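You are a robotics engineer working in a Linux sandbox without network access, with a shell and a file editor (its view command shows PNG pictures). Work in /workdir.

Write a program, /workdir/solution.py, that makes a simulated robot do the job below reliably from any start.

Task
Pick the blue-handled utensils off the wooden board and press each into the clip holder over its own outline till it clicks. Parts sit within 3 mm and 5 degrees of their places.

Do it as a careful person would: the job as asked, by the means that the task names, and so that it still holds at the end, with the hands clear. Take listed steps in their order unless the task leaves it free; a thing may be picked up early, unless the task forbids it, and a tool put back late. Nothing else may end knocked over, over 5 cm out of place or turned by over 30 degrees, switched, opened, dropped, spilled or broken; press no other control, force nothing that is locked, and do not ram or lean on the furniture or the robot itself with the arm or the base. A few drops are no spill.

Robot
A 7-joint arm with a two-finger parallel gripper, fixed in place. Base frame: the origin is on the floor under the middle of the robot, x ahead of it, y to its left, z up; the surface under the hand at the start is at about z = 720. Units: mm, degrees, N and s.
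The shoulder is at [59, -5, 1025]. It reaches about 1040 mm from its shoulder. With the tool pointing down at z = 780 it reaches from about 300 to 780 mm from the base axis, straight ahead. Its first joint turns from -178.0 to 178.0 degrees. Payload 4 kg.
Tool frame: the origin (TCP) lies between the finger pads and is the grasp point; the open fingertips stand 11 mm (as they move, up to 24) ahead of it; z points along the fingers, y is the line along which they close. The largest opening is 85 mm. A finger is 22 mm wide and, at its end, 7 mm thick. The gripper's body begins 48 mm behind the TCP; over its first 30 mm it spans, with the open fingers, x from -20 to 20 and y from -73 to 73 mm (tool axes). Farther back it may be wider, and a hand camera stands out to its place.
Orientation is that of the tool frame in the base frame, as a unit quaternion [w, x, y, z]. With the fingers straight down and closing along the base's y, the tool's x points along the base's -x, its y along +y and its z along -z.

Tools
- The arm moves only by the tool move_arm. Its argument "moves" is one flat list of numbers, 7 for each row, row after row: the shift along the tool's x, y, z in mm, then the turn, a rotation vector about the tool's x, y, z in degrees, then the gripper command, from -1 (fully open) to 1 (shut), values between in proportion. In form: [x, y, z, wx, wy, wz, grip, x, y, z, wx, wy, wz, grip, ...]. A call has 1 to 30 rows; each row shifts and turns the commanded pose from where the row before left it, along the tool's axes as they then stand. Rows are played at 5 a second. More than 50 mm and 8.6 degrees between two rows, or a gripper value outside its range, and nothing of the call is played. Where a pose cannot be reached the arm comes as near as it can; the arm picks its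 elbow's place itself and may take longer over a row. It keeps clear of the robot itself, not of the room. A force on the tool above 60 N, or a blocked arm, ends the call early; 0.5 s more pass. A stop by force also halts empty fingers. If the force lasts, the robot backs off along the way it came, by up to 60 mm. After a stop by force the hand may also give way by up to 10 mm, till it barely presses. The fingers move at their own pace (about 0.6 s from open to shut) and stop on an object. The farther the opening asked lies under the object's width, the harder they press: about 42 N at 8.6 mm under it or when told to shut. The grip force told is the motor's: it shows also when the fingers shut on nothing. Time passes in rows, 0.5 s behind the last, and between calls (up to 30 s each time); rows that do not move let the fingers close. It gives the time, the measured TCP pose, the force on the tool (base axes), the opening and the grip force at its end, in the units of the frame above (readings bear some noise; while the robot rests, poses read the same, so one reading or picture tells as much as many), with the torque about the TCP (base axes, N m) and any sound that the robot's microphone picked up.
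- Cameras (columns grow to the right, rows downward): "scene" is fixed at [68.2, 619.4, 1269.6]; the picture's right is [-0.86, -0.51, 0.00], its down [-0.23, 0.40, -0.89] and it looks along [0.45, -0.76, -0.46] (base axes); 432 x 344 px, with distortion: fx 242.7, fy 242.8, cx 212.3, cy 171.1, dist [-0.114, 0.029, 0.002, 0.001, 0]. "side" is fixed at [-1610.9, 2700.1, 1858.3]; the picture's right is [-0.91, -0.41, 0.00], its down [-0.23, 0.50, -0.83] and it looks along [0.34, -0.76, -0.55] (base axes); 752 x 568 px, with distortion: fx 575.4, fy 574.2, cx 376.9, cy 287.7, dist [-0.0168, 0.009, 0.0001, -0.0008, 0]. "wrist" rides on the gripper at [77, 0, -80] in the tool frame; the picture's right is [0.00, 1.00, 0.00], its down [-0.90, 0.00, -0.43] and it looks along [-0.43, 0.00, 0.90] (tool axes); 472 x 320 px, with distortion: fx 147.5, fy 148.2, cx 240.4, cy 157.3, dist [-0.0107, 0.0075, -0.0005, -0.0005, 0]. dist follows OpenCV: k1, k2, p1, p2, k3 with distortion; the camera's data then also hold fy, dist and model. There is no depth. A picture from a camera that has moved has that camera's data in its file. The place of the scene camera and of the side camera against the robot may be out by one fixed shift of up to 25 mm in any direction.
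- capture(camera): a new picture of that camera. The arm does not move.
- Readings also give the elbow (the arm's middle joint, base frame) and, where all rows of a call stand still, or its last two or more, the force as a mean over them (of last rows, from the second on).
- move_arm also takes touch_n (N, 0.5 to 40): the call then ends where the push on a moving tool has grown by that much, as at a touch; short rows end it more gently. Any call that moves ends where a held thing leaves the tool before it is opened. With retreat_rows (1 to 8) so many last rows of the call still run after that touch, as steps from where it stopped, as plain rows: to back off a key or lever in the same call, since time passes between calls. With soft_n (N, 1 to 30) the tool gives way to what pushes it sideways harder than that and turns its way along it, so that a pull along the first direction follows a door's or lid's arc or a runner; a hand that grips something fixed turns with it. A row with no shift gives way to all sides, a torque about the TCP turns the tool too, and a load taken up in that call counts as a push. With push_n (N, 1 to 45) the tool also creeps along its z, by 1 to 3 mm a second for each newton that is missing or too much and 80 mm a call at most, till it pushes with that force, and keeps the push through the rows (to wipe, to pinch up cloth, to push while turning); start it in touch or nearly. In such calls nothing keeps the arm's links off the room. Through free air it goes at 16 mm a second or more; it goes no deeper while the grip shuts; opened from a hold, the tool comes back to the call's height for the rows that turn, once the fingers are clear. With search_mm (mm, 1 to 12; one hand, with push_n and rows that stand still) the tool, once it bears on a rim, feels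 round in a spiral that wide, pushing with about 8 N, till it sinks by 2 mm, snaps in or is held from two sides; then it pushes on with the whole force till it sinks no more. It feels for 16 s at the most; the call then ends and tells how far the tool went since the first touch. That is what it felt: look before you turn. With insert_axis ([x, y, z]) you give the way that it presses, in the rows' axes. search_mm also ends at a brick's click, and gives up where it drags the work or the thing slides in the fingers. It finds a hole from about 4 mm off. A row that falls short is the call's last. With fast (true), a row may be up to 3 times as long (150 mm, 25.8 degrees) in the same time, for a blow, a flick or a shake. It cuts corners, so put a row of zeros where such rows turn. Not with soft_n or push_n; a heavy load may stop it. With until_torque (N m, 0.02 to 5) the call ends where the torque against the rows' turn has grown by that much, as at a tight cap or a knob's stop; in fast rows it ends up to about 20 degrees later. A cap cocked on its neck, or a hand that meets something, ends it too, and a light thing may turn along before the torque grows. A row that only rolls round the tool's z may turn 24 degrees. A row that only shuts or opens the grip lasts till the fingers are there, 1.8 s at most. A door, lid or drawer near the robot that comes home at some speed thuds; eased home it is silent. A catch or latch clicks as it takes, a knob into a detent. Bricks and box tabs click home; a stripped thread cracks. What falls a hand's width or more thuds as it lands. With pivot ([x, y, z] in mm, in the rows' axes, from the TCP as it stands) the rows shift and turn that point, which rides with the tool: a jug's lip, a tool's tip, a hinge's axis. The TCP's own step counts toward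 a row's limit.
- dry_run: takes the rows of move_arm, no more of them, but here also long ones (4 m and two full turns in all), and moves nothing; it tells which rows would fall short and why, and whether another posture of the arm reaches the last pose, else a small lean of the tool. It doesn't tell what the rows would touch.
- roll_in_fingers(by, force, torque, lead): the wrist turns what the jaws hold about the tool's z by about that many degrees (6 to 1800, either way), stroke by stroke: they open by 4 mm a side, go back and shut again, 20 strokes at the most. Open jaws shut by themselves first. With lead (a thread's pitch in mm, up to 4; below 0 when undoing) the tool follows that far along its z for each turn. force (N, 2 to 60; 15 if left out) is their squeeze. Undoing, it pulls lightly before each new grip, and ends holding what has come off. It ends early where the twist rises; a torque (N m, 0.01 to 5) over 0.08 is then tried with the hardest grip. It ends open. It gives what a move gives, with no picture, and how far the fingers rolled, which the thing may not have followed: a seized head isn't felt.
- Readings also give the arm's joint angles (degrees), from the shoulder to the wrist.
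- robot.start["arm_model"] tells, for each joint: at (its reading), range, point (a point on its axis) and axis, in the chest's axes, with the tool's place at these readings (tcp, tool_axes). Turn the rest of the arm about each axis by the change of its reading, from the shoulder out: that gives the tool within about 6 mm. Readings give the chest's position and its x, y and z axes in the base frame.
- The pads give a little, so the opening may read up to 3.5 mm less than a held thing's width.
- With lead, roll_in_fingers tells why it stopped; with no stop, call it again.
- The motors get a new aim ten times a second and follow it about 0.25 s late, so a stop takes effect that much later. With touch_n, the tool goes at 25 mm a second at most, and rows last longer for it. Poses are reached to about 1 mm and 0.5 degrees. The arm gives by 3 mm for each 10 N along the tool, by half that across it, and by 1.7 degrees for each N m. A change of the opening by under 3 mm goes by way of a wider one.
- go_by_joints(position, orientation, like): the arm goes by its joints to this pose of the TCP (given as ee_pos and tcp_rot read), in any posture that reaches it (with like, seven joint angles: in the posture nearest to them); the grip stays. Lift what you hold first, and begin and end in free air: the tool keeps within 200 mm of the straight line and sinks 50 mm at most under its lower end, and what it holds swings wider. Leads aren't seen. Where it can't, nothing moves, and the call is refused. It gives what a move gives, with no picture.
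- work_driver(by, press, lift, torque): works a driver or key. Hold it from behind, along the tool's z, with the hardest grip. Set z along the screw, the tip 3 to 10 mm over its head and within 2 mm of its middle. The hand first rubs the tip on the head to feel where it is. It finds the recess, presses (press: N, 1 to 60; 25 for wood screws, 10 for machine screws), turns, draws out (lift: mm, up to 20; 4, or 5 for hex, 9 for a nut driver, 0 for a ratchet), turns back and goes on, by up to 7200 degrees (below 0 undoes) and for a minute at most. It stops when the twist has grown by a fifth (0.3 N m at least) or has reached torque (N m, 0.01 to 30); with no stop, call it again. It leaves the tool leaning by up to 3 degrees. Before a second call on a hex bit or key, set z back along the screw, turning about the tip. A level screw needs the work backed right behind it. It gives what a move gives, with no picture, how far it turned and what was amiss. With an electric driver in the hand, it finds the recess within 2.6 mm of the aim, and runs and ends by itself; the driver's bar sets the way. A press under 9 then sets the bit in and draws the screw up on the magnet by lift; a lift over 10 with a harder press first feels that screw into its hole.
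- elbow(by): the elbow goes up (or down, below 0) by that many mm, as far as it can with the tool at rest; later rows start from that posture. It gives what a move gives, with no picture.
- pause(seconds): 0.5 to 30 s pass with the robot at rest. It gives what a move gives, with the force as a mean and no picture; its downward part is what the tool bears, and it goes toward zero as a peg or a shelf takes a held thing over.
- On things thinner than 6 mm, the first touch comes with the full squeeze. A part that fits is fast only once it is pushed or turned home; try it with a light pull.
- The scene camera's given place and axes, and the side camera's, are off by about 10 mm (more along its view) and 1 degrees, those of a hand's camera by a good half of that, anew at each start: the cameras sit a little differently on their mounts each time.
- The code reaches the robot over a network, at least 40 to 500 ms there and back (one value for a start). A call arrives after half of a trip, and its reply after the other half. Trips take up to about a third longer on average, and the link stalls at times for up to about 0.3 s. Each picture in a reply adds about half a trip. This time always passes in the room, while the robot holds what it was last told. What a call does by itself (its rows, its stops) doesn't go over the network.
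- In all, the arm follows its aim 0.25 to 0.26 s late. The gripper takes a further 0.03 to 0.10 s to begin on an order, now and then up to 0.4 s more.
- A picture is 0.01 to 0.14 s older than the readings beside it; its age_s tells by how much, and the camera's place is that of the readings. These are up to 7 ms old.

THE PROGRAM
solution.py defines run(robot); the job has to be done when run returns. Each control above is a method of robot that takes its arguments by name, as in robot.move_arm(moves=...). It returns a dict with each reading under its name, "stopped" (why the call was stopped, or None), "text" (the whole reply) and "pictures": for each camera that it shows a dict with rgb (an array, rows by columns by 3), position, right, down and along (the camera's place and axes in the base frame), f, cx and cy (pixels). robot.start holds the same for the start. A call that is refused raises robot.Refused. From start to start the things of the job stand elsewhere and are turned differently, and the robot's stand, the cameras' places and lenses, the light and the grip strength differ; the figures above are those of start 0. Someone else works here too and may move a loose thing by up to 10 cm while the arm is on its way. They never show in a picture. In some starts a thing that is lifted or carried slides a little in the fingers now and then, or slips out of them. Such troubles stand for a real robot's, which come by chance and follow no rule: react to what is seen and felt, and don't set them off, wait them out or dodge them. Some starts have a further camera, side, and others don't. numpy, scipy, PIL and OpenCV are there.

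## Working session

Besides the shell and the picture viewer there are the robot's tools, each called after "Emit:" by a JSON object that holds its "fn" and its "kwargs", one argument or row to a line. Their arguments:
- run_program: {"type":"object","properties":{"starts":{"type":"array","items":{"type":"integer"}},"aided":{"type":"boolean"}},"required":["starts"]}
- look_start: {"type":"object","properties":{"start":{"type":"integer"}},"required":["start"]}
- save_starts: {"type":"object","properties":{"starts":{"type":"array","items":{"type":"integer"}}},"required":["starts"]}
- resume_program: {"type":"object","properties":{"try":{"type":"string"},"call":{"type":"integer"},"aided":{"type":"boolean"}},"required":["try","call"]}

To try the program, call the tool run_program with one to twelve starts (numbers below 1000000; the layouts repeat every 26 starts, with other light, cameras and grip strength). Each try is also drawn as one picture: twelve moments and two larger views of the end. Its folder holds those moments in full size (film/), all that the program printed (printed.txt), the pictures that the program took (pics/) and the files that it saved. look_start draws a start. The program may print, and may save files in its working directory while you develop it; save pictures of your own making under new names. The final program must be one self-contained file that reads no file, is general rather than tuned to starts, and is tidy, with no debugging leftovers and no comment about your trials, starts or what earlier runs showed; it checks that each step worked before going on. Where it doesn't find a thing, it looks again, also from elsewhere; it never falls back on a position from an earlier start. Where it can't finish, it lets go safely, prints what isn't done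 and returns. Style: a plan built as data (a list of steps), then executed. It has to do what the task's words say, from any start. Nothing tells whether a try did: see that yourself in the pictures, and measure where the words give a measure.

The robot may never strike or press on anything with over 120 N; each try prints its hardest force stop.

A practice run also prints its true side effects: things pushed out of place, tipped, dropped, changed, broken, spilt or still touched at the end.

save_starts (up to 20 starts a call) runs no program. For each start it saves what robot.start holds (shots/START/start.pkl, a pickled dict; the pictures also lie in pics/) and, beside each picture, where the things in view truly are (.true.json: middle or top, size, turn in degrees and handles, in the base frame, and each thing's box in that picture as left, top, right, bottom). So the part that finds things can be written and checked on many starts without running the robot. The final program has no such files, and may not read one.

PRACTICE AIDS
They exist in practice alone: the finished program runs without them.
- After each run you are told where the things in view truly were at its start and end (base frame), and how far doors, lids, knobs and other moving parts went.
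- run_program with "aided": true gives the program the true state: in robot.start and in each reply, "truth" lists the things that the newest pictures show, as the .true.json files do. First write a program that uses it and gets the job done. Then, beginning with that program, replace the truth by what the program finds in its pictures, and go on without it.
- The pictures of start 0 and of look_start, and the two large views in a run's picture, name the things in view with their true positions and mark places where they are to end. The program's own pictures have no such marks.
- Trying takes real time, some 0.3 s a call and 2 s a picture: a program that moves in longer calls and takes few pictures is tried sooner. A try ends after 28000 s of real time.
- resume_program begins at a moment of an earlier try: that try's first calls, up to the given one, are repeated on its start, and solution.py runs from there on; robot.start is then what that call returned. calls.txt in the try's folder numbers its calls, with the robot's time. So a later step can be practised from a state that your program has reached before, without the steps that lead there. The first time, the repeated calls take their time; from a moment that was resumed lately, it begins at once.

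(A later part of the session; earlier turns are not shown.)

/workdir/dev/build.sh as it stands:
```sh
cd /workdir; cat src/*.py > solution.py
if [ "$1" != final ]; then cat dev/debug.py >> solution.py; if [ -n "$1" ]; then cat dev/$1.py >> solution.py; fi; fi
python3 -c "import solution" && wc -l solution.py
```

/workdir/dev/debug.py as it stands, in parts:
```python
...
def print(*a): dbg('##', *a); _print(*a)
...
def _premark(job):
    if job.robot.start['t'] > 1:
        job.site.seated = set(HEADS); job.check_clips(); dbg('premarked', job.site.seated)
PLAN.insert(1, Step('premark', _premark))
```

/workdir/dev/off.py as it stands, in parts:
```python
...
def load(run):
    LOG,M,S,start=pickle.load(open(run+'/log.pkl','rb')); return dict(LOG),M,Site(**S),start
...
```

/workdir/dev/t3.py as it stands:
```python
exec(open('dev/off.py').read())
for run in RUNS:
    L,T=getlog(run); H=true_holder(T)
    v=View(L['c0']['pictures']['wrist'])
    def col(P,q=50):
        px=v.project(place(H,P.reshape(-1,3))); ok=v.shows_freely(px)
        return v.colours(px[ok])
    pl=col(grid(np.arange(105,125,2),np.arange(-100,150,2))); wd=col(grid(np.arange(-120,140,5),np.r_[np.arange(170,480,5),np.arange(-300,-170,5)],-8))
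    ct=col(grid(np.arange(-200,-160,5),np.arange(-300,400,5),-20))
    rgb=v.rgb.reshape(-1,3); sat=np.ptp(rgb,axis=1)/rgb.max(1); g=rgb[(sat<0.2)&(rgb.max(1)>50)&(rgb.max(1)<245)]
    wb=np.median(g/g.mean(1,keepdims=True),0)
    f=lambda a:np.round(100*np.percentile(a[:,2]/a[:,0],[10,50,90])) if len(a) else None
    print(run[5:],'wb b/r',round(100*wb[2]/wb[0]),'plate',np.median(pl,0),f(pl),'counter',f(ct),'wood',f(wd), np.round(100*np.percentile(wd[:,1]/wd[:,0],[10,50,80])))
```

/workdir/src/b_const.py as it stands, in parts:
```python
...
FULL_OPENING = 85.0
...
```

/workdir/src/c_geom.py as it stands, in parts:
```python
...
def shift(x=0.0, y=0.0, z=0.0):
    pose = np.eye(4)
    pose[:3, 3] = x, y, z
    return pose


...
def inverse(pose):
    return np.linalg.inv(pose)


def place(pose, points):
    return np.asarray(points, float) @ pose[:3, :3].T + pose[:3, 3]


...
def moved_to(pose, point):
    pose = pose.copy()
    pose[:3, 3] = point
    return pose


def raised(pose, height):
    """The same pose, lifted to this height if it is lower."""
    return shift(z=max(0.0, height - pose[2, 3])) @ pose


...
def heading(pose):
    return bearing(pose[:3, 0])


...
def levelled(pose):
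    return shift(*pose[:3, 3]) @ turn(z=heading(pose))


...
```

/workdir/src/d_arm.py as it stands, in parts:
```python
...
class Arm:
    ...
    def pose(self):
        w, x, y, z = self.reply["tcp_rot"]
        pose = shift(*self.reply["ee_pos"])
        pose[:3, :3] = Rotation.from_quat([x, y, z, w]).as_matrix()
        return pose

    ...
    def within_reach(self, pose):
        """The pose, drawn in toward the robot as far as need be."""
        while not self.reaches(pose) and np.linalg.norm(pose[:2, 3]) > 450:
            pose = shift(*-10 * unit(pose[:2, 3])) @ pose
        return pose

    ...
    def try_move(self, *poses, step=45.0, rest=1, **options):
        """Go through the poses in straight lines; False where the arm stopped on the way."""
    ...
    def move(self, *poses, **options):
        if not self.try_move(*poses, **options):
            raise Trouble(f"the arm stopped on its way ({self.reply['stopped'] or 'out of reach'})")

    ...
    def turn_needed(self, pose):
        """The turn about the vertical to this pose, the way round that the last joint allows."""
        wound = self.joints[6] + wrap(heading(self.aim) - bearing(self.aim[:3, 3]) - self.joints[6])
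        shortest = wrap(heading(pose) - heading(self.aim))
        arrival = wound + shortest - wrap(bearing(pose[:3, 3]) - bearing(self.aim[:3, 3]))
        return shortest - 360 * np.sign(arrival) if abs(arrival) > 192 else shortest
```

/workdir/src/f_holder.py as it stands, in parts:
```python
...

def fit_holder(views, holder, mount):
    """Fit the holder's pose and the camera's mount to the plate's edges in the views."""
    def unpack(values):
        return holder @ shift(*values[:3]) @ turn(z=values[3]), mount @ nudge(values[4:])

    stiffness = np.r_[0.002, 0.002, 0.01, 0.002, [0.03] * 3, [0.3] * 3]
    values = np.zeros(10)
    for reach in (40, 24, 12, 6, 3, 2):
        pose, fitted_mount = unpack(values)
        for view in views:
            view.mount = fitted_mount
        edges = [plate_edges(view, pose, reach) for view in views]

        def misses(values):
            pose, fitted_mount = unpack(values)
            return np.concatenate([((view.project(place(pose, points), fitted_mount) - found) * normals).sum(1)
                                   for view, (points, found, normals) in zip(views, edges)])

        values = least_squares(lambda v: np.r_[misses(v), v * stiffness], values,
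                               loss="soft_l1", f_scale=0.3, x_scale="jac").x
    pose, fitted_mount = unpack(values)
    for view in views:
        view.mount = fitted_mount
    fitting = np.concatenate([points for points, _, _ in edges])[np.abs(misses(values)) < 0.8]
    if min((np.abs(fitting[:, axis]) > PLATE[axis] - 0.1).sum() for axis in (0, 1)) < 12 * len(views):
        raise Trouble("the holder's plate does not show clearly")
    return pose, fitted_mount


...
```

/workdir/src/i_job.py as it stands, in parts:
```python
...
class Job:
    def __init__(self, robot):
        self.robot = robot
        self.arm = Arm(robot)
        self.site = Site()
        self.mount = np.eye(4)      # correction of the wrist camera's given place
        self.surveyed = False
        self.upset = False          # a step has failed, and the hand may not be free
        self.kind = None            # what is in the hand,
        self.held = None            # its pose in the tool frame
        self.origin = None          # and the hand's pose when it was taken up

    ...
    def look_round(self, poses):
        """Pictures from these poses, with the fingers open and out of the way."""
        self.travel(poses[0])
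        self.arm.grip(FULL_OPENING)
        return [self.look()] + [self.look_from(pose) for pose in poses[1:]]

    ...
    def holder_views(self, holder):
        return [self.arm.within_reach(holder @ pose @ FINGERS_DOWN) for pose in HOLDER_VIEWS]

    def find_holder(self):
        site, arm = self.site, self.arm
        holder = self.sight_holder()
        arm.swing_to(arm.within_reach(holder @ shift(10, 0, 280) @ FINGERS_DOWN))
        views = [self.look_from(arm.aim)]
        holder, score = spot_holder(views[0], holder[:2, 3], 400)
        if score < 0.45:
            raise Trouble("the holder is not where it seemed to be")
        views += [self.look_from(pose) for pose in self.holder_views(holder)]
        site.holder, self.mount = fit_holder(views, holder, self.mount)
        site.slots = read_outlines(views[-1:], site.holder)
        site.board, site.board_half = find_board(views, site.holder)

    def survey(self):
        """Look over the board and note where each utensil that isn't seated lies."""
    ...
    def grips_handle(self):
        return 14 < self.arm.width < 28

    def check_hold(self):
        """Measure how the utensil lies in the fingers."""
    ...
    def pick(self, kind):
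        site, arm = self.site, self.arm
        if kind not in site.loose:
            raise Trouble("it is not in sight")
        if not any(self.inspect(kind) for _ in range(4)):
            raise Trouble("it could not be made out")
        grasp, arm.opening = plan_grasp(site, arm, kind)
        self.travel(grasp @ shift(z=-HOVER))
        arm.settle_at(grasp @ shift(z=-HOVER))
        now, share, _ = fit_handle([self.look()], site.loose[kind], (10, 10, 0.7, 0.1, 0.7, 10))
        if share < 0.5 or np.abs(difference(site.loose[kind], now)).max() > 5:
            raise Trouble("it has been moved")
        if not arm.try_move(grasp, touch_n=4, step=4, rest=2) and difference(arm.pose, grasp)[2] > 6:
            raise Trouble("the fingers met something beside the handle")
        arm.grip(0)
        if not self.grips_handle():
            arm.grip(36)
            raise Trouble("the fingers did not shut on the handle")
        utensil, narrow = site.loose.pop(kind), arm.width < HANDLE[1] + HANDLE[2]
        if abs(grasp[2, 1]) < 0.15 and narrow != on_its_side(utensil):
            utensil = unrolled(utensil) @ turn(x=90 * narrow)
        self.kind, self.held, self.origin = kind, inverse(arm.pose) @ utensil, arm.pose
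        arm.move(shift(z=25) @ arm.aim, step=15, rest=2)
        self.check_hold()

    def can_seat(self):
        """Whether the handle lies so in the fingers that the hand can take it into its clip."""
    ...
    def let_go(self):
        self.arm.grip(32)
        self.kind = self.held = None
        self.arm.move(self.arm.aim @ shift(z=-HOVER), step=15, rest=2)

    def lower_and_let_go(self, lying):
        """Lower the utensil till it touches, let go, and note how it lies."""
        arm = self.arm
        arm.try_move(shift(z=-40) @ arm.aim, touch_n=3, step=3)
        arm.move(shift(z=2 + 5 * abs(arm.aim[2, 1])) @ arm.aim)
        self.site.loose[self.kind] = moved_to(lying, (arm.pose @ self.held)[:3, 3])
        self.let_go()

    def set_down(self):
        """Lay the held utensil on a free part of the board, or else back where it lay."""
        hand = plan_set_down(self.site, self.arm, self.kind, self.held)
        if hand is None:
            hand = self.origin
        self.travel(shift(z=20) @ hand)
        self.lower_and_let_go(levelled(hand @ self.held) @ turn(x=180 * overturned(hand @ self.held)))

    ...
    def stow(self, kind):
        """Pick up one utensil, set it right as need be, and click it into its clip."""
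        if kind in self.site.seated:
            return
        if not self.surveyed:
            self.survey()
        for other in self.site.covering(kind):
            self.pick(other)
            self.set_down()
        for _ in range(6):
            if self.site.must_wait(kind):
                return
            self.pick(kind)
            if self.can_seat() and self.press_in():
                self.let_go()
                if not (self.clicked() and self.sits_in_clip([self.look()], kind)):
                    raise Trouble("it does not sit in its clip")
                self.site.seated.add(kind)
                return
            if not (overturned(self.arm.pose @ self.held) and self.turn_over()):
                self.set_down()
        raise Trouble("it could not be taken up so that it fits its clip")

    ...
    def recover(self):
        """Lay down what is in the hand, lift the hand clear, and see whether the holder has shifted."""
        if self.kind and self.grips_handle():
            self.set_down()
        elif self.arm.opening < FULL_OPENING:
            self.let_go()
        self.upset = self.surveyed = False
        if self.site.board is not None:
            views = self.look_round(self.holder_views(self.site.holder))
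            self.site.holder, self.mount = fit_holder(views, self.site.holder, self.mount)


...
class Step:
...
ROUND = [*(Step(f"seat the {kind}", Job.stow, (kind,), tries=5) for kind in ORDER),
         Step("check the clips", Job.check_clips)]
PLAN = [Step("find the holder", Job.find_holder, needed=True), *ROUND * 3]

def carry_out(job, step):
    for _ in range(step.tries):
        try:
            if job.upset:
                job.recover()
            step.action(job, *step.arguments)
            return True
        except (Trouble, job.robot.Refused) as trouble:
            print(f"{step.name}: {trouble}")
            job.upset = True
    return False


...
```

```bash
cd /workdir; cat runs/016_start32/dbg.txt | cut -c1-260; ls runs; ls dev; cat dev/off.py
```

```text
[15] holder [ 675.3 -105.1  738.9] 0.1 mount [-0.6  1.3 -6.9  0.2  0.6  0.5] board (36,78,-7 h0 p0 r0) [174. 396.] 14s
[20] sits whisk False
[20] sits lemon reamer False
[20] sits portion scoop False
[20] sits basting brush False
[20] sits meat mallet False
premarked set()
[37] survey {'mallet': '(51,-206,4 h-178 p1 r-0)', 'reamer': '(-55,-284,7 h2 p4 r-0)', 'whisk': '(-71,41,37 h-31 p-2 r-0)', 'brush': '(47,459,-1 h178 p-1 r-0)', 'scoop': '(-57,381,4 h3 p4 r0)'} walls ['(34,-383,-19 h-90 p0 r0)', '(38,685,-19 h90 p0 r0)'] board
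[42] inspect whisk True (-70,40,36 h-31 p-2 r-0) 2s
   grasp [ 0.   0.  16.5 -0.   0.   0. ] 36 0s
[50] held [ -1.3   0.  -16.3   0.    3.8   0. ] share 0.93 w 22.8
[52] held [ -1.    0.  -15.4   0.    3.3   0. ] share 1.06 w 22.8
   [59] stop: None  [ 615.7 -104.7  779.6] F [-0.1 -1.2  5.2] M [0.06, 0.18, -0.04] w 22.8 
   [60] stop: None  [ 615.7 -104.7  779.5] F [-0.9  0.4  6.4] M [0.03, 0.17, -0.04] w 22.8 
   [61] stop: None  [ 615.7 -104.8  779.3] F [-1.4  1.6  9.6] M [0.07, -0.01, -0.08] w 22.8 
   [62] stop: None snap [ 615.6 -104.9  778.4] F [-2.3  2.1 11.5] M [-0.02, -0.02, -0.03] w 22.3 
[62] pressed True [ 0.3  0.3 -0.5 -0.  -0.3  0.2] F [-2.3  1.3 11.3]
[65] sits whisk True
[71] inspect basting brush True (46,457,2 h178 p-1 r-0) 3s
   grasp [ 2.3 -0.  16.3 -0.   8.   0. ] 36 0s
## seat the basting brush: the handle is not between the fingers
[92] holder again [ 675.2 -105.1  738.9] 0.1 mount [-0.5  1.3 -7.   0.2  0.5  0.5]
[109] survey {'mallet': '(52,-206,5 h-178 p2 r-0)', 'reamer': '(-54,-284,8 h2 p5 r-0)', 'brush': '(49,457,1 h178 p-1 r-0)', 'scoop': '(-56,381,4 h3 p4 r0)'} walls ['(36,-383,-19 h-90 p0 r0)', '(36,684,-19 h90 p0 r0)'] board (36,89,-7 h-0 p0 r0) [174.  407.2] 1
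[115] inspect basting brush True (47,456,3 h178 p-1 r-0) 3s
   grasp [ 2.3  0.  16.3 -0.   8.   0. ] 36 0s
[123] held [  1.7   0.  -17.4   0.   -6.2  -0. ] share 0.97 w 22.1
[126] held [ -0.6   0.  -18.4   0.   -4.9  -0. ] share 0.95 w 22.1
   [136] stop: None snap [616.7 -45.1 780.2] F [-2.7 -1.   7.1] M [0.18, -0.12, 0.01] w 22.1 
[136] pressed True [-0.5 -0.3 -1.5  0.4 -0.2  0.2] F [-2.9 -1.6  6.8]
[139] sits basting brush True
[144] inspect portion scoop True (-56,381,6 h3 p3 r-0) 2s
   grasp [ 0.   0.  16.5 -0.  -0.   0. ] 36 0s
[152] held [ -3.3   0.  -19.    0.   -2.5  -0. ] share 0.95 w 22.0
[154] held [ -4.1   0.  -19.4   0.   -2.3  -0. ] share 1.02 w 22.0
   [162] stop: None snap [619.4  15.  781.7] F [-0.1 -1.9  5.8] M [0.02, 0.35, 0.03] w 22.0 
[162] pressed True [-0.6 -0.8 -0.8  0.   0.4 -0.1] F [-1.  -1.4  6.3]
[165] sits portion scoop True
[170] inspect lemon reamer True (-55,-284,8 h3 p5 r-0) 2s
   grasp [-0.   0.  16.5 -0.   0.  -0. ] 36 0s
[179] held [ -0.9   0.  -18.5   0.   -5.6  -0. ] share 0.97 w 21.8
[181] held [ -0.9   0.  -19.2   0.   -4.5  -0. ] share 0.95 w 21.8
   [189] stop: None snap [ 617.7 -165.   782.4] F [-1.2  1.2  2. ] M [-0.25, 0.14, 0.04] w 21.8 
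   [190] stop: None  [ 617.7 -165.   782.4] F [-4.1  0.4  4.8] M [-0.23, 0.13, 0.02] w 21.8 
   [191] stop: None  [ 617.7 -165.   782.4] F [-3.   1.3  7.1] M [-0.15, 0.19, 0.01] w 21.8 
[191] pressed True [-0.2  0.7  0.  -0.1  0.5  0. ] F [-2.7  0.8  7.7]
[194] sits lemon reamer True
[199] inspect meat mallet True (50,-206,4 h-178 p2 r-0) 2s
   grasp [ 1.2 -1.2 16.4  4.   4.   0. ] 36 0s
[208] held [ -0.1   0.  -16.7   0.   -5.   -0. ] share 0.94 w 22.3
[211] held [ -2.5   0.  -18.8   0.   -5.7  -0. ] share 1.0 w 22.3
   [217] stop: None snap [ 619.2 -224.9  782.2] F [-0.1  2.1 -1.5] M [0.18, 0.04, 0.02] w 22.3 
   [220] stop: None  [ 619.1 -225.1  781.1] F [-0.6  2.6  6.2] M [0.19, 0.14, -0.02] w 21.9 
   [221] stop: None  [ 619.1 -225.1  780.9] F [-3.9  2.3  7.5] M [0.2, 0.1, -0.04] w 21.9 
[221] pressed True [-0.6  1.3 -1.   0.3 -0.2 -0.6] F [-3.5  3.   7.8]
[224] sits meat mallet True
[229] sits lemon reamer True
[229] sits portion scoop True
[229] sits basting brush True
[229] sits meat mallet True
[229] sits whisk True
[234] sits lemon reamer True
[234] sits portion scoop True
[234] sits basting brush True
[234] sits meat mallet True
[234] sits whisk True
[239] sits lemon reamer True
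[239] sits portion scoop True
[239] sits basting brush True
[239] sits meat mallet True
[239] sits whisk True
## All five utensils sit in their clips.
calls 239 time 771.1 cpu 74 max J3 44.7 elbow-wall 271
003_start16
004_start2
005_start2
006_start11
007_start11
008_start0
008_start13
008_start4
009_start1
009_start10
009_start14
009_start15
009_start3
009_start5
009_start7
009_start8
009_start9
010_start1
010_start5
011_start1
012_start10
012_start2
012_start4
012_start5
013_start26
013_start29
013_start30
013_start32
013_start33
013_start34
013_start35
013_start37
013_start38
013_start39
013_start40
013_start41
014_start37
015_start37
016_start32
base.py
build.sh
c1.py
collect.py
d1.py
d2.py
d3.py
d4.py
d5.py
debug.py
e1.py
e2.py
e3.py
e4.py
geo.py
k1.py
kin.py
mont.py
o1.py
o2.py
o3.py
off.py
showlog.py
t1.py
t10.py
t11.py
t2.py
t3.py
t4.py
t5.py
t6.py
t7.py
t8.py
t9.py
v1.py
v2.py
v3.py
v4.py
import glob,pickle,time,json,sys,os
exec(''.join(open(f).read() for f in sorted(glob.glob('src/*.py'))))
np.set_printoptions(suppress=True,precision=1,linewidth=200)
RUNS=sorted(glob.glob('runs/00[89]_start*'),key=lambda s:int(s.split('start')[1]))
def getlog(run):
    log,T=pickle.load(open(run+'/log.pkl','rb')); return dict(log),T
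def true_holder(T):
    h=T['utensil clip holder']; return shift(h['centre'][0],h['centre'][1],740)@turn(z=h['yaw']+90)

def tool_of(r):
    w,x,y,z=r['tcp_rot']; p=shift(*r['ee_pos']); p[:3,:3]=Rotation.from_quat([x,y,z,w]).as_matrix(); return p
def mkview(r,M=None):
    return View(r['pictures']['wrist'],M,[place(tool_of(r),p) for p in hand_parts(r['gripper_width'])[:5]])
def true_utensil(t,z=None):
    return shift(t['centre'][0],t['centre'][1],t['centre'][2] if z is None else z)@turn(z=t['yaw']+90)@shift(52-t['size'][1]/2)
def big(v,s=2):
    return cv2.resize(np.uint8(np.clip(v.rgb,0,255))[...,::-1],None,fx=s,fy=s,interpolation=cv2.INTER_CUBIC)
def dots(im,px,col,s=2,r=0):
    for p in px.reshape(-1,2): cv2.circle(im,tuple(np.int32(np.round((p+0.5)*s-0.5))),r,col,-1)

def printed_of(H,slots):
    return [place(H@moved_to(sl,[*sl[:2,3],0]),b*(1,1,0)) for k,sl in slots.items() for b in (HANDLE_POINTS,NECKS[k],HEADS[k])]
SL={k:shift(*s) for k,s in zip(HEADS,SLOTS)}
def load(run):
    LOG,M,S,start=pickle.load(open(run+'/log.pkl','rb')); return dict(LOG),M,Site(**S),start
def showv(vs,fn='tmp/a.png',s=1,nc=3,f=None):
    ims=[]
    for v in vs:
        im=big(v,s)
        if f: f(v,im)
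        ims.append(im)
    while len(ims)%nc: ims.append(ims[0]*0)
    cv2.imwrite(fn,np.vstack([np.hstack(ims[i:i+nc]) for i in range(0,len(ims),nc)]))
def truth_pose(t,sign=1):
    k=t['name'][13:]; zc={'portion scoop':-5.5}.get(k,0)
    return shift(*t['centre'])@turn(z=t['yaw']+90)@turn(y=-sign*t.get('tilt',0))@shift(52-t['size'][1]/2,0,-zc)
def inhand(runs):
    for run in runs:
        L,M,site,start=load(run)
        for n,r in L.items():
            if 20<r['gripper_width']<25 and r.get('truth'):
                tool=tool_of(r)
                c=[(np.linalg.norm(difference(tool@shift(z=17)@FINGERS_DOWN,truth_pose(t,s))[:3]),truth_pose(t,s),t) for t in r['truth'] if t['name'].startswith('blue') for s in (1,-1)]
                if c:
                    d,U,t=min(c,key=lambda a:a[0])
                    if d<15: yield run,n,mkview(r,M),tool,U,t
```

```bash
cd /workdir; cat runs/015_start37/dbg.txt | cut -c1-260; cat tmp/t3.py
```

```text
[14] holder [624.7 -55.6 738.6] 0.1 mount [  2.4 -10.2   0.2   0.1  -0.   -0. ] board (38,88,-7 h-0 p0 r0) [172.5 405.8] 11s
[19] sits meat mallet False
[19] sits whisk True
[19] sits lemon reamer False
[19] sits portion scoop False
[19] sits basting brush False
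premarked {'whisk'}
[36] survey {'mallet': '(52,-206,4 h-178 p1 r-0)', 'reamer': '(-55,-285,7 h3 p5 r-0)', 'brush': '(-70,155,21 h65 p-9 r0)', 'scoop': '(-56,381,4 h3 p4 r-0)'} walls ['(36,-382,-19 h-90 p0 r0)', '(36,684,-19 h90 p0 r0)'] board (36,89,-7 h0 p0 r0) [174.  407.2] 18
[41] inspect basting brush True (-70,157,23 h65 p-9 r-0) 2s
   grasp [ 0.   0.  16.5 -0.   0.  -0. ] 36 0s
[50] held [ -0.1   0.  -17.1   0.    9.    0. ] share 0.93 w 21.9
[52] held [  0.    0.  -17.    0.    8.2   0. ] share 0.9 w 21.9
   [57] stop: None  [562.1   5.7 785.6] F [2.3 0.2 5.1] M [0.0, 0.11, -0.08] w 21.9 
   [60] stop: None  [562.4   5.4 780.9] F [-0.8 -2.2  7.4] M [0.04, -0.16, 0.01] w 21.9 
   [61] stop: None  [562.4   5.4 780.8] F [-0.2 -1.4 11.9] M [0.04, -0.06, 0.01] w 21.9 
   [62] stop: None  [562.5   5.3 780.8] F [-2.5 -0.3 15.7] M [0.12, -0.02, -0.02] w 21.9 
   [63] stop: None  [562.5   5.4 780.5] F [-2.  -0.6 19. ] M [0.05, -0.03, -0.04] w 21.9 
[65] held [ -0.1   0.  -17.    0.    9.2   0. ] share 0.99 w 21.9
   [74] stop: None  [562.5   4.9 780.4] F [-1.  -0.3  6.5] M [0.0, 0.16, -0.04] w 21.9 
   [75] stop: None  [562.6   4.9 780.4] F [-3.2 -1.7 11.9] M [0.0, 0.17, -0.02] w 21.9 
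   [76] stop: None  [562.4   4.8 780.3] F [-2.7 -1.  14.2] M [0.01, 0.11, -0.06] w 21.9 
   [77] stop: None  [562.4   4.8 780.2] F [-3.5 -0.2 20.1] M [0.0, 0.06, 0.0] w 21.9 
[79] held [ -0.    0.  -16.5   0.   10.3   0. ] share 1.03 w 21.9
[79] pressed False [   0.5    0.9   25.9 -179.8   -0.5    1.6] F [ 0.3  0.1 -1.3]
[79] turn over False (-62,61,67 h0 p9 r-180) 0s
   [81] stop: stopped in row 10: the force on the tool changed by as much   [562.5 166.2 758.9] F [-0.2 -0.3  0.1] M [0.0, 0.0, 0.0] w 21.9 
[84] set down (-73,221,68 h0 p14 r180) 2s
[89] inspect portion scoop True (-56,381,6 h3 p3 r-0) 3s
   grasp [ 0.   0.  16.5 -0.  -0.   0. ] 36 0s
[97] held [ -0.8   0.  -18.3   0.   -2.9  -0. ] share 0.79 w 22.1
[99] held [ -1.8   0.  -18.4   0.   -3.2  -0. ] share 0.97 w 22.1
   [107] stop: None  [566.6  65.4 784.1] F [-2.3 -0.9  5.1] M [0.02, -0.14, 0.02] w 22.1 
   [109] stop: None snap [565.7  64.9 780.7] F [-1.6 -2.1  4.3] M [0.06, 0.22, 0.02] w 22.1 
   [110] stop: None  [565.6  64.9 780.6] F [-0.9 -2.4  5.8] M [0.09, 0.22, -0.01] w 22.1 
[110] pressed True [-1.7 -0.3 -0.7  0.   0.3  0.1] F [-0.8 -1.7  6.2]
[113] sits portion scoop True
[118] inspect lemon reamer True (-55,-284,7 h3 p5 r-0) 3s
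   grasp [ 0.   0.  16.5 -0.   0.   0. ] 36 0s
[126] held [ -2.3   0.  -16.1   0.   -6.1  -0. ] share 1.03 w 22.3
[128] held [ -3.2   0.  -16.6   0.   -5.2  -0. ] share 0.8 w 22.3
   [135] stop: None  [ 568.2 -114.7  782.9] F [-3.  1.  5.] M [-0.01, -0.17, -0.02] w 22.3 
   [136] stop: None snap [ 567.3 -115.3  778.9] F [-0.1 -1.8  2.4] M [0.05, 0.29, -0.03] w 22.3 
   [137] stop: None  [ 567.3 -115.2  778.9] F [-0.8 -2.2  5.9] M [0.05, 0.28, -0.02] w 22.3 
[137] pressed True [-2.4  1.1 -0.4  0.   0.4  0.2] F [-1.2 -2.8  6.3]
[140] sits lemon reamer True
[145] inspect meat mallet True (50,-206,5 h-178 p2 r-0) 2s
   grasp [-0.   0.  16.5 -0.  -0.   0. ] 36 0s
[154] held [  1.7   0.  -19.5   0.   -0.7  -0. ] share 0.92 w 21.9
[157] held [ -0.9   0.  -20.5   0.   -1.5  -0. ] share 0.97 w 21.9
   [163] stop: None  [ 566.3 -176.1  788.5] F [-0.9  3.7  5.5] M [0.05, 0.26, -0.1] w 21.9 
   [164] stop: None snap [ 565.6 -175.5  783.7] F [-0.9  1.6 -0.3] M [0.16, 0.01, -0.06] w 21.9 
   [166] stop: None  [ 565.7 -175.5  783.7] F [-3.2  1.2  4.9] M [0.16, 0.1, 0.06] w 21.9 
   [167] stop: None  [ 565.7 -175.5  783.7] F [-4.3  3.2 10.4] M [0.28, 0.13, -0.07] w 21.9 
[167] pressed True [-0.7  1.4  0.2  0.3 -0.1  0.3] F [-3.3  2.7 10.2]
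[170] sits meat mallet True
[175] sits lemon reamer True
[175] sits meat mallet True
[175] sits whisk True
[175] sits portion scoop True
[192] survey {'brush': '(-59,221,2 h0 p-0 r-180)'} walls ['(35,-383,-19 h-90 p0 r0)', '(38,682,-19 h90 p0 r0)'] board (37,89,-7 h-0 p0 r0) [174.  408.8] 8s
[197] inspect basting brush True (-59,221,2 h-0 p-0 r-180) 1s
   grasp [-45.5   1.3  16.3  -4.  -40.   -0. ] 36 0s
## seat the basting brush: it has been moved
[214] holder again [624.7 -55.7 737.8] 0.3 mount [  1.5 -10.3   0.6   0.2   0.1   0.1]
[231] survey {'brush': '(-37,290,1 h1 p-0 r180)'} walls ['(34,-384,-19 h-90 p0 r0)', '(39,685,-19 h90 p0 r0)'] board (36,88,-7 h-0 p0 r0) [174.8 408.8] 11s
[236] inspect basting brush True (-37,290,3 h2 p-0 r-180) 2s
   grasp [-45.2   0.   13.9  -0.  -44.   -0. ] 36 0s
   [241] stop: stopped in row 13: the force on the tool changed by as much   [540.4 233.  756.3] F [-0.3  0.2 -0.1] M [-0.03, 0.01, 0.02] w 35.6 
## seat the basting brush: the handle is not between the fingers
[256] holder again [624.5 -55.6 738. ] 0.2 mount [  2.2 -10.5   0.4   0.1  -0.    0.1]
[273] survey {'brush': '(-40,290,2 h2 p-0 r-0)'} walls ['(34,-383,-19 h-90 p0 r0)', '(38,684,-19 h90 p0 r0)'] board (36,89,-7 h-0 p0 r0) [174.8 408.8] 6s
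[278] inspect basting brush True (-40,290,3 h2 p-0 r0) 1s
   grasp [ 0.   0.  16.5 -0.  -0.   0. ] 36 0s
[286] held [  0.1   0.  -17.8   0.    0.4   0. ] share 1.11 w 21.7
[288] held [  0.5   0.  -17.8   0.    0.3   0. ] share 1.21 w 21.7
   [297] stop: None  [564.7   5.4 780.9] F [-1.3 -0.3  7.3] M [-0.02, 0.2, 0.02] w 21.7 
   [298] stop: None  [564.7   5.4 780.8] F [-3.8 -0.3 11.6] M [-0.01, 0.26, 0.02] w 21.7 
   [299] stop: None  [564.7   5.4 780.8] F [-2.8  0.3 14. ] M [0.03, 0.29, -0.05] w 21.7 
   [300] stop: None  [564.8   5.4 780.8] F [-3.6 -0.5 17.7] M [-0.01, 0.2, -0.04] w 21.7 
   [301] stop: None  [564.8   5.4 780.7] F [-5.6 -1.2 22.8] M [-0.04, 0.14, -0.09] w 21.7 
[303] held [  0.6   0.  -17.2   0.    1.    0. ] share 1.16 w 21.7
   [312] stop: None  [563.8   4.4 780.8] F [-1.6  0.8  7.8] M [0.0, 0.11, 0.0] w 21.7 
   [313] stop: None  [563.8   4.4 780.8] F [ 0.  -0.3  9.9] M [-0.03, 0.17, -0.01] w 21.7 
   [314] stop: None  [563.8   4.4 780.8] F [-1.4 -0.8 13.7] M [0.01, 0.17, -0.02] w 21.7 
   [315] stop: None  [563.8   4.4 780.7] F [-2.  -0.3 17.8] M [-0.02, 0.16, -0.01] w 21.7 
   [316] stop: None  [563.8   4.4 780.6] F [-3.3  0.  20. ] M [0.01, 0.02, -0.01] w 21.7 
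[318] held [  1.3   0.  -17.2   0.    3.7   0. ] share 1.03 w 21.7
[318] pressed False [  -1.2   -1.3   24.2 -179.9    0.5    4.5] F [ 0.1  0.  -1.3]
[318] turn over False (-63,59,66 h-0 p1 r-180) 0s
   [320] stop: stopped in row 9: the force on the tool changed by as much a  [565.2 181.1 760.7] F [-0.3  0.1  0.3] M [-0.06, -0.01, -0.02] w 21.7 
[323] set down (-58,231,70 h89 p7 r-180) 0s
[328] inspect basting brush True (-58,241,4 h89 p-1 r-180) 1s
   grasp [-43.8   0.   12.8  -0.  -44.   -0. ] 36 0s
[336] held [  19.3    0.   -40.  -167.7   -0.    65.4] share 0.98 w 21.7
   [339] stop: stopped in row 15: the force on the tool changed by as much   [647.5 202.4 904.5] F [-0.5  0.4  0.6] M [-0.07, -0.1, 0.01] w 21.7 
   [341] stop: stopped in row 7: the force on the tool changed by as much a  [553.7 296.5 758.4] F [ 0.6  0.3 -0.1] M [0.04, 0.1, 0.03] w 21.7 
[344] turn over True (-70,352,70 h135 p0 r180) 2s
[349] inspect basting brush False (-44,327,3 h-45 p-1 r-0) 1s
[354] inspect basting brush True (-43,327,4 h-45 p0 r-0) 1s
   grasp [-0.   0.  16.5 -0.  -0.   0. ] 36 0s
[363] held [ -0.8   0.  -18.5   0.    0.1   0. ] share 0.92 w 21.9
[365] held [ -0.8   0.  -17.8   0.    0.2   0. ] share 1.1 w 21.9
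   [373] stop: None snap [564.8   4.6 781.2] F [-1.4  0.4  4.6] M [-0.04, 0.11, 0.01] w 21.9 
   [374] stop: None  [564.8   4.6 781.2] F [-2.6  1.7  8.9] M [-0.06, 0.14, -0.06] w 21.9 
[374] pressed True [-0.3 -0.2  0.9 -0.   0.1  0.2] F [-2.6  1.5  8.6]
[377] sits basting brush True
[382] sits whisk True
[382] sits lemon reamer True
[382] sits basting brush True
[382] sits portion scoop True
[382] sits meat mallet True
[387] sits whisk True
[387] sits lemon reamer True
[387] sits portion scoop True
[387] sits basting brush True
[387] sits meat mallet True
## All five utensils sit in their clips.
calls 387 time 864.3 cpu 85 max J3 54.1 elbow-wall 176
exec(open('dev/off.py').read())
class R: pass
def mk(run):
    L,M,site,start=load(run); r=R(); r.start=start; arm=Arm(r); return L,M,site,arm
L,M,site,arm=mk('runs/013_start41')
print(site.loose.keys(), site.seated)
t=time.time(); g,o=plan_grasp(site,arm,'lemon reamer'); print(difference(levelled(site.loose['lemon reamer']),g@FINGERS_DOWN),o,time.time()-t)
for run in ['runs/013_start37','runs/013_start32','runs/013_start39']:
  L,M,site,arm=mk(run)
  site.clutter=site.clutter[(np.abs(place(inverse(site.holder), site.clutter)[:, :2]) > PLATE + 10).any(1)]
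  for kind in HEADS:
    site.seated=set(HEADS)-{kind}; site.loose={}
    arm.aim=shift(z=40)@site.seat(kind)@FINGERS_DOWN
    held=shift(z=17)@FINGERS_DOWN@turn(x=180)
    t=time.time(); h=plan_set_down(site,arm,kind,held)
    if h is None: print(kind,'no set down'); continue
    site.loose[kind]=shift(z=-4)@levelled(h@held)@turn(x=180); t1=time.time()
    g,o=plan_grasp(site,arm,kind); t2=time.time(); U=site.loose.pop(kind); held=inverse(g)@U; arm.aim=g
    p=plan_turn_over(site,arm,kind,held); t3=time.time()
    print(kind,difference(site.holder,levelled(U)),difference(levelled(U),g@FINGERS_DOWN),o,'|',p and difference(site.holder,levelled(p[0][-1]@held)),p and difference(site.holder,p[1][-1]@FINGERS_DOWN),np.round([t1-t,t2-t1,t3-t2],1))
```

```bash
cd /workdir; ls runs/013_start41 runs/013_start41/pics | head -30; cat runs/013_start41/calls.txt | head -8 | cut -c1-200; for r in runs/013_*; do echo $r $(tail -1 $r/dbg.txt); done
```

```text
runs/013_start41:
calls.txt
dbg.txt
film
film.png
log.pkl
pics
printed.txt
solution.py

runs/013_start41/pics:
000_scene.json
000_scene.png
000_side.json
000_side.png
000_wrist.json
000_wrist.png
001_wrist.json
001_wrist.png
002_scene.json
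002_scene.png
006_wrist.json
006_wrist.png
009_wrist.json
009_wrist.png
011_wrist.json
011_wrist.png
014_wrist.json
014_wrist.png
016_wrist.json
1 0.2 s capture
2 4.9 s capture
3 16.9 s go_by_joints
4 18.1 s move_arm
5 18.2 s capture
6 23.3 s move_arm
7 23.4 s capture
8 26.2 s move_arm
runs/013_start26 calls 200 time 322.6 cpu 55 max J3 48.3 elbow-wall 252
runs/013_start29 calls 181 time 295.3 cpu 41 max J3 46.3 elbow-wall 132
runs/013_start30 calls 204 time 350.1 cpu 56 max J3 49.9 elbow-wall 292
runs/013_start32 calls 814 time 1301.3 cpu 315 max J3 66.2 elbow-wall 312
runs/013_start33 calls 177 time 280.7 cpu 42 max J3 47.7 elbow-wall 285
runs/013_start34 calls 238 time 409.3 cpu 68 max J3 66.3 elbow-wall 307
runs/013_start35 calls 215 time 380.8 cpu 54 max J3 56.6 elbow-wall 283
runs/013_start37 calls 836 time 1428.7 cpu 177 max J3 122.0 elbow-wall 301
runs/013_start38 calls 180 time 310.5 cpu 41 max J3 44.3 elbow-wall 238
runs/013_start39 calls 190 time 315.1 cpu 47 max J3 57.2 elbow-wall 322
runs/013_start40 calls 179 time 347.5 cpu 43 max J3 45.7 elbow-wall 246
runs/013_start41 calls 381 time 694.5 cpu 188 max J3 62.1 elbow-wall 328
```

```bash
cd /workdir; cat > tmp/j.py <<'E'
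exec(open('dev/off.py').read())
for run in sys.argv[1:]:
    L,M,site,start=load(run)
    print(run,[np.round(w[:3,3]) for w in site.walls],[round(heading(w)) for w in site.walls])
    for n,r in L.items():
        d=min(-place(inverse(w), r['elbow'])[0] for w in site.walls)
        print(n,np.round(r['joint angles']).astype(int),np.round(r['elbow']).astype(int),np.round(r['ee_pos']).astype(int),round(d))
E
python3 tmp/j.py runs/013_start29
```

```text
runs/013_start29 [array([ 660., -387.,  720.])] [-90]
1 [ 20  29 -20  79  10  74 140] [ 246   62 1396] [476 263 999] 449
4 [-1 38  1 56 -1 85  1] [ 321  -10 1353] [ 634   -8 1020] 377
6 [ 1 45 -8 76 19 70 45] [ 357   -3 1326] [585 -20 870] 384
8 [ 27  47  14  79  18  64 -25] [ 338  135 1311] [593  40 860] 522
10 [-25  46 -13  78 -16  63  24] [ 335 -132 1315] [594 -38 862] 255
12 [ -1  44   8  76 -19  70 -45] [ 352  -10 1326] [584  21 870] 377
14 [-1 44 -1 77  1 59  0] [ 352  -10 1326] [625  -1 854] 377
17 [ 39  43  -1  68   1  69 -39] [ 285  173 1333] [510 365 913] 560
19 [ 21  31  -1  91   0  58 -21] [ 265   70 1386] [511 175 910] 457
21 [-2 27  1 97 -1 56  4] [ 250  -13 1401] [511 -21 913] 374
23 [-24  32   3  88  -2  60  27] [ 267  -94 1381] [ 511 -212  912] 292
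25 [-25  38  -2  80  -9  43  29] [ 296 -114 1352] [ 660 -214  914] 273
27 [ 0 33  4 90 -5 37  6] [ 291   -8 1376] [661 -18 912] 379
29 [ 26  37  10  84   0  40 -18] [ 296  107 1359] [662 175 908] 494
31 [ 43  48  14  61   2  54 -36] [ 292  213 1303] [656 366 911] 600
35 [ 14  52 -38  70  32  68 129] [ 379   75 1287] [554 310 866] 462
37 [  2  47 -40  80  32  64 135] [ 368    8 1316] [556 217 866] 395
41 [  9  56 -37  73  35  61 132] [ 406   50 1261] [580 265 804] 437
45 [  9  58 -36  75  36  59 131] [ 407   48 1252] [578 263 783] 435
48 [ 3 43  6 92 -5 46  6] [ 348    8 1335] [565  -4 804] 395
60 [ 4 40  6 92 -5 48  4] [ 333   11 1343] [567  -5 825] 398
64 [ 24  58 -33  59  38  61 121] [ 383  139 1252] [620 401 850] 526
66 [ 36  67 -32  35  38  73 123] [ 376  222 1192] [619 494 856] 609
71 [ 30  73 -33  31  35  73 130] [ 408  197 1154] [661 448 802] 584
75 [ 31  75 -32  28  35  73 131] [ 409  204 1132] [668 451 782] 591
78 [ 8 46  3 84 -3 56 -3] [ 360   36 1314] [564  58 807] 423
90 [ 7 47  3 79 -3 62 -3] [ 366   34 1314] [577  56 823] 422
93 [ 33  53   3  57  -3  71 -27] [ 344  179 1279] [596 334 868] 566
95 [ 39  62   4  37  -3  81 -34] [ 350  230 1222] [594 422 867] 617
100 [ 38  56   3  60  -3  63 -31] [ 343  212 1259] [568 376 806] 598
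104 [ 38  58   3  61  -3  61 -31] [ 346  215 1249] [567 376 786] 602
106 [ 14  46   2  85  -3  53 -10] [ 351   65 1322] [566 115 805] 452
117 [ 14  44   2  85  -3  54 -10] [ 344   64 1330] [568 114 824] 451
120 [-12  41   8  80   7  56  16] [ 330  -62 1341] [ 589 -214  882] 325
122 [-20  44   7  68   6  62  25] [ 334 -110 1330] [ 596 -300  902] 277
126 [-29  51   1  73  -1  56  33] [ 341 -163 1292] [ 570 -290  807] 224
130 [-30  52   1  74  -1  54  33] [ 346 -166 1286] [ 568 -290  787] 221
132 [-6 45  2 86 -1 55  9] [ 359  -36 1318] [563 -67 807] 351
144 [-6 44  2 85 -1 55  8] [ 346  -36 1330] [568 -66 824] 351
147 [-41  48 -43  80  34  64 165] [ 291 -210 1309] [ 576 -172  868] 177
149 [-50  52 -46  75  38  69 173] [ 267 -254 1288] [ 561 -259  868] 132
154 [-44  57 -43  76  40  62 166] [ 306 -248 1256] [ 590 -218  806] 139
158 [-43  58 -42  77  41  60 166] [ 314 -250 1248] [ 589 -216  788] 137
161 [-15  41  -1  94   0  41  15] [ 326  -76 1340] [ 564 -123  807] 311
171 [-16  39  -2  95  -1  42  16] [ 312  -79 1352] [ 561 -124  826] 308
174 [-8 37  0 85  0 58  8] [ 310  -39 1362] [574 -66 885] 348
176 [ 5 36 -1 86  0 58 -6] [ 305   19 1365] [573  53 890] 406
179 [-8 36  0 85  0 58  8] [ 307  -37 1364] [574 -65 889] 350
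181 [ 6 36  0 86  0 58 -6] [ 308   22 1364] [573  54 886] 409
```

View /workdir/runs/013_start29/film.png

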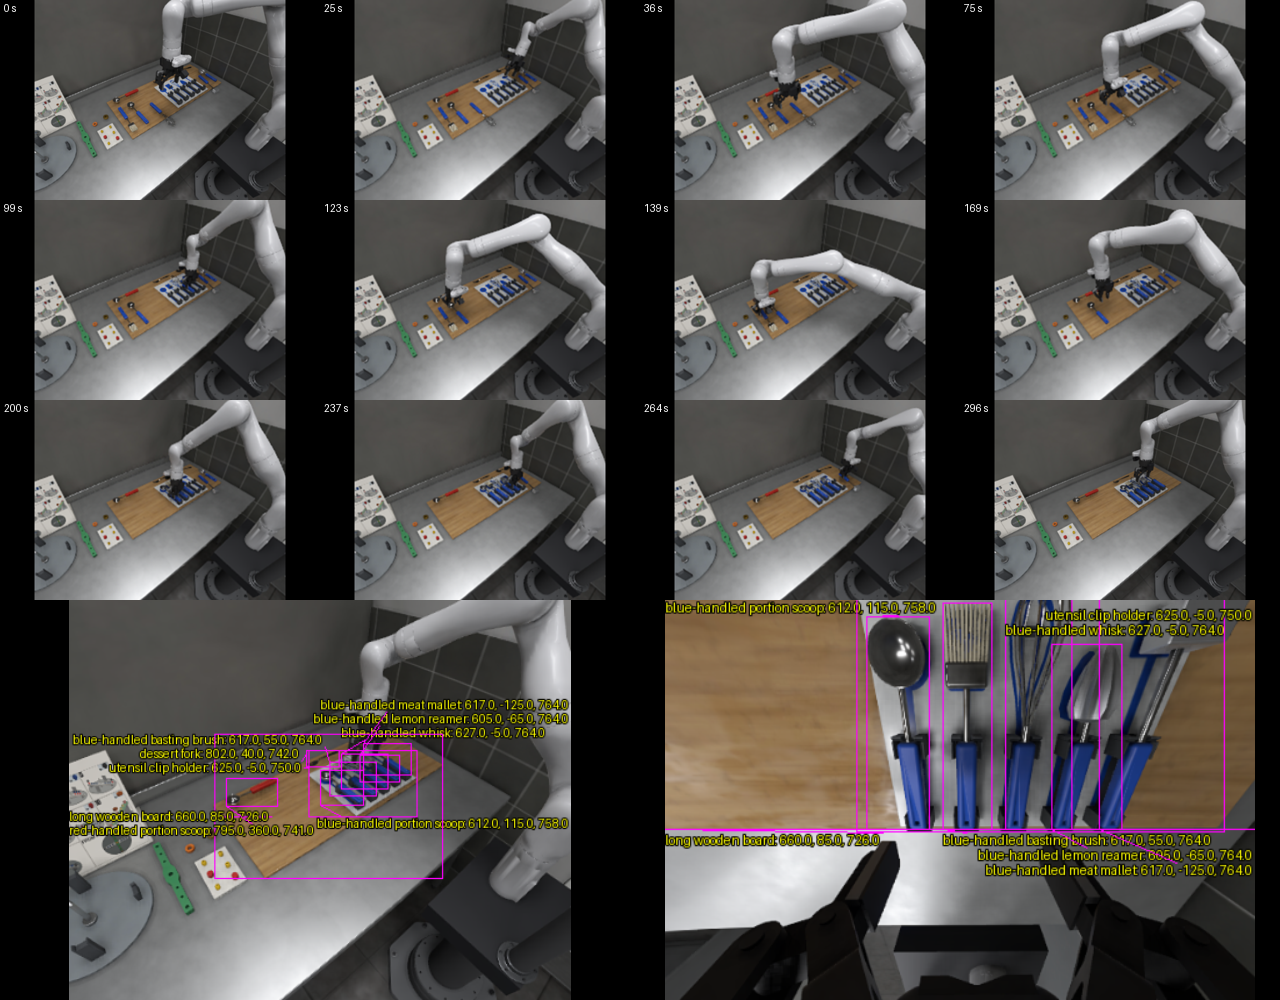

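```bash
cd /workdir; cp -r src tmp/src_016; python3 - <<'E'
import re
def sub(fn,a,b):
    s=open(fn).read(); assert s.count(a)==1,(fn,a,s.count(a)); open(fn,'w').write(s.replace(a,b))
sub('src/d_arm.py','''        """The turn about the vertical to this pose, the way round that the last joint allows."""
''','''        """The turn about the vertical to this pose, the way round that the last joint allows.

        Near that joint's limit the elbow swings out. Where both ways will do, it is sent toward the middle.
        """
''')
sub('src/d_arm.py','''        return shortest - 360 * np.sign(arrival) if abs(arrival) > 192 else shortest
''','''        limit = 168 if abs(shortest) > 25 and arrival * pose[1, 3] < 0 else 192
        return shortest - 360 * np.sign(arrival) if abs(arrival) > limit else shortest
''')
sub('src/f_holder.py','''def fit_holder(views, holder, mount):
    """Fit the holder's pose and the camera's mount to the plate's edges in the views."""''','''def fit_holder(views, holder, mount, again=False):
    """Fit the holder's pose and the camera's mount to the plate's edges; again: its height and the mount stay."""''')
sub('src/f_holder.py','''    stiffness = np.r_[0.002, 0.002, 0.01, 0.002, [0.03] * 3, [0.3] * 3]
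''','''    stiffness = np.r_[0.002, 0.002, 0.01, 0.002, [0.03] * 3, [0.3] * 3]
    if again:
        stiffness[2] = stiffness[4:] = 1000
''')
f='src/i_job.py'
sub(f,'''        self.upset = False          # a step has failed, and the hand may not be free
''','''        self.checked = False        # nothing has been touched since the clips were last looked at
        self.setbacks = 0           # failures since the hand was last known to be free
''')
sub(f,'''        utensil, narrow = site.loose.pop(kind), arm.width''','''        utensil, narrow = site.loose[kind], arm.width''')
sub(f,'''        arm.move(shift(z=25) @ arm.aim, step=15, rest=2)
        self.check_hold()
''','''        arm.move(shift(z=25) @ arm.aim, step=15, rest=2)
        self.check_hold()
        del site.loose[kind]
''')
sub(f,'''        arm.try_move(shift(z=-40) @ arm.aim, touch_n=3, step=3)
''','''        arm.try_move(moved_to(arm.aim, [*arm.aim[:2, 3], self.site.board[2, 3]]), touch_n=3, step=3)
''')
sub(f,'''        if not self.surveyed:
            self.survey()
''','''        self.checked = False
        if not self.surveyed:
            self.survey()
''')
sub(f,'''        site, arm = self.site, self.arm
        views = self.look_round([arm.within_reach(site.holder @ shift(-50, y, 150)''','''        site, arm = self.site, self.arm
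        if self.checked:
            return
        views = self.look_round([arm.within_reach(site.holder @ shift(-50, y, 150)''')
sub(f,'''        self.surveyed = False

    def recover(self):''','''        self.checked, self.surveyed = True, False

    def withdraw(self):
        self.arm.move(raised(self.arm.aim, self.site.travel_height + 100), rest=2)

    def recover(self):''')
sub(f,'''        if self.kind and self.grips_handle():
            self.set_down()
        elif self.arm.opening < FULL_OPENING:
            self.let_go()
        self.upset = self.surveyed = False
        if self.site.board is not None:
            views = self.look_round(self.holder_views(self.site.holder))
            self.site.holder, self.mount = fit_holder(views, self.site.holder, self.mount)
''','''        site, holding = self.site, self.kind and self.grips_handle()
        if holding and self.setbacks < 3:
            self.set_down()
        elif holding:
            self.lower_and_let_go(levelled(self.arm.pose @ self.held))
        elif self.arm.opening < FULL_OPENING:
            self.let_go()
        self.setbacks, self.surveyed = 0, False
        if site.board is not None:
            views = self.look_round(self.holder_views(site.holder))
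            site.holder, _ = fit_holder(views, site.holder, self.mount, again=True)
''')
sub(f,'''PLAN = [Step("find the holder", Job.find_holder, needed=True), *ROUND * 3]''','''PLAN = [Step("find the holder", Job.find_holder, needed=True), *ROUND * 3, Step("withdraw", Job.withdraw, tries=5)]''')
sub(f,'''            if job.upset:''','''            if job.setbacks:''')
sub(f,'''            job.upset = True''','''            job.setbacks += 1''')
E
sed -i 's/job.site.seated = set(HEADS); job.check_clips();/job.site.seated = set(HEADS); job.check_clips(); job.checked = False;/' dev/debug.py; sh dev/build.sh; awk 'length>120{print FILENAME": "FNR}' src/*.py
```

```text
1332 solution.py
```

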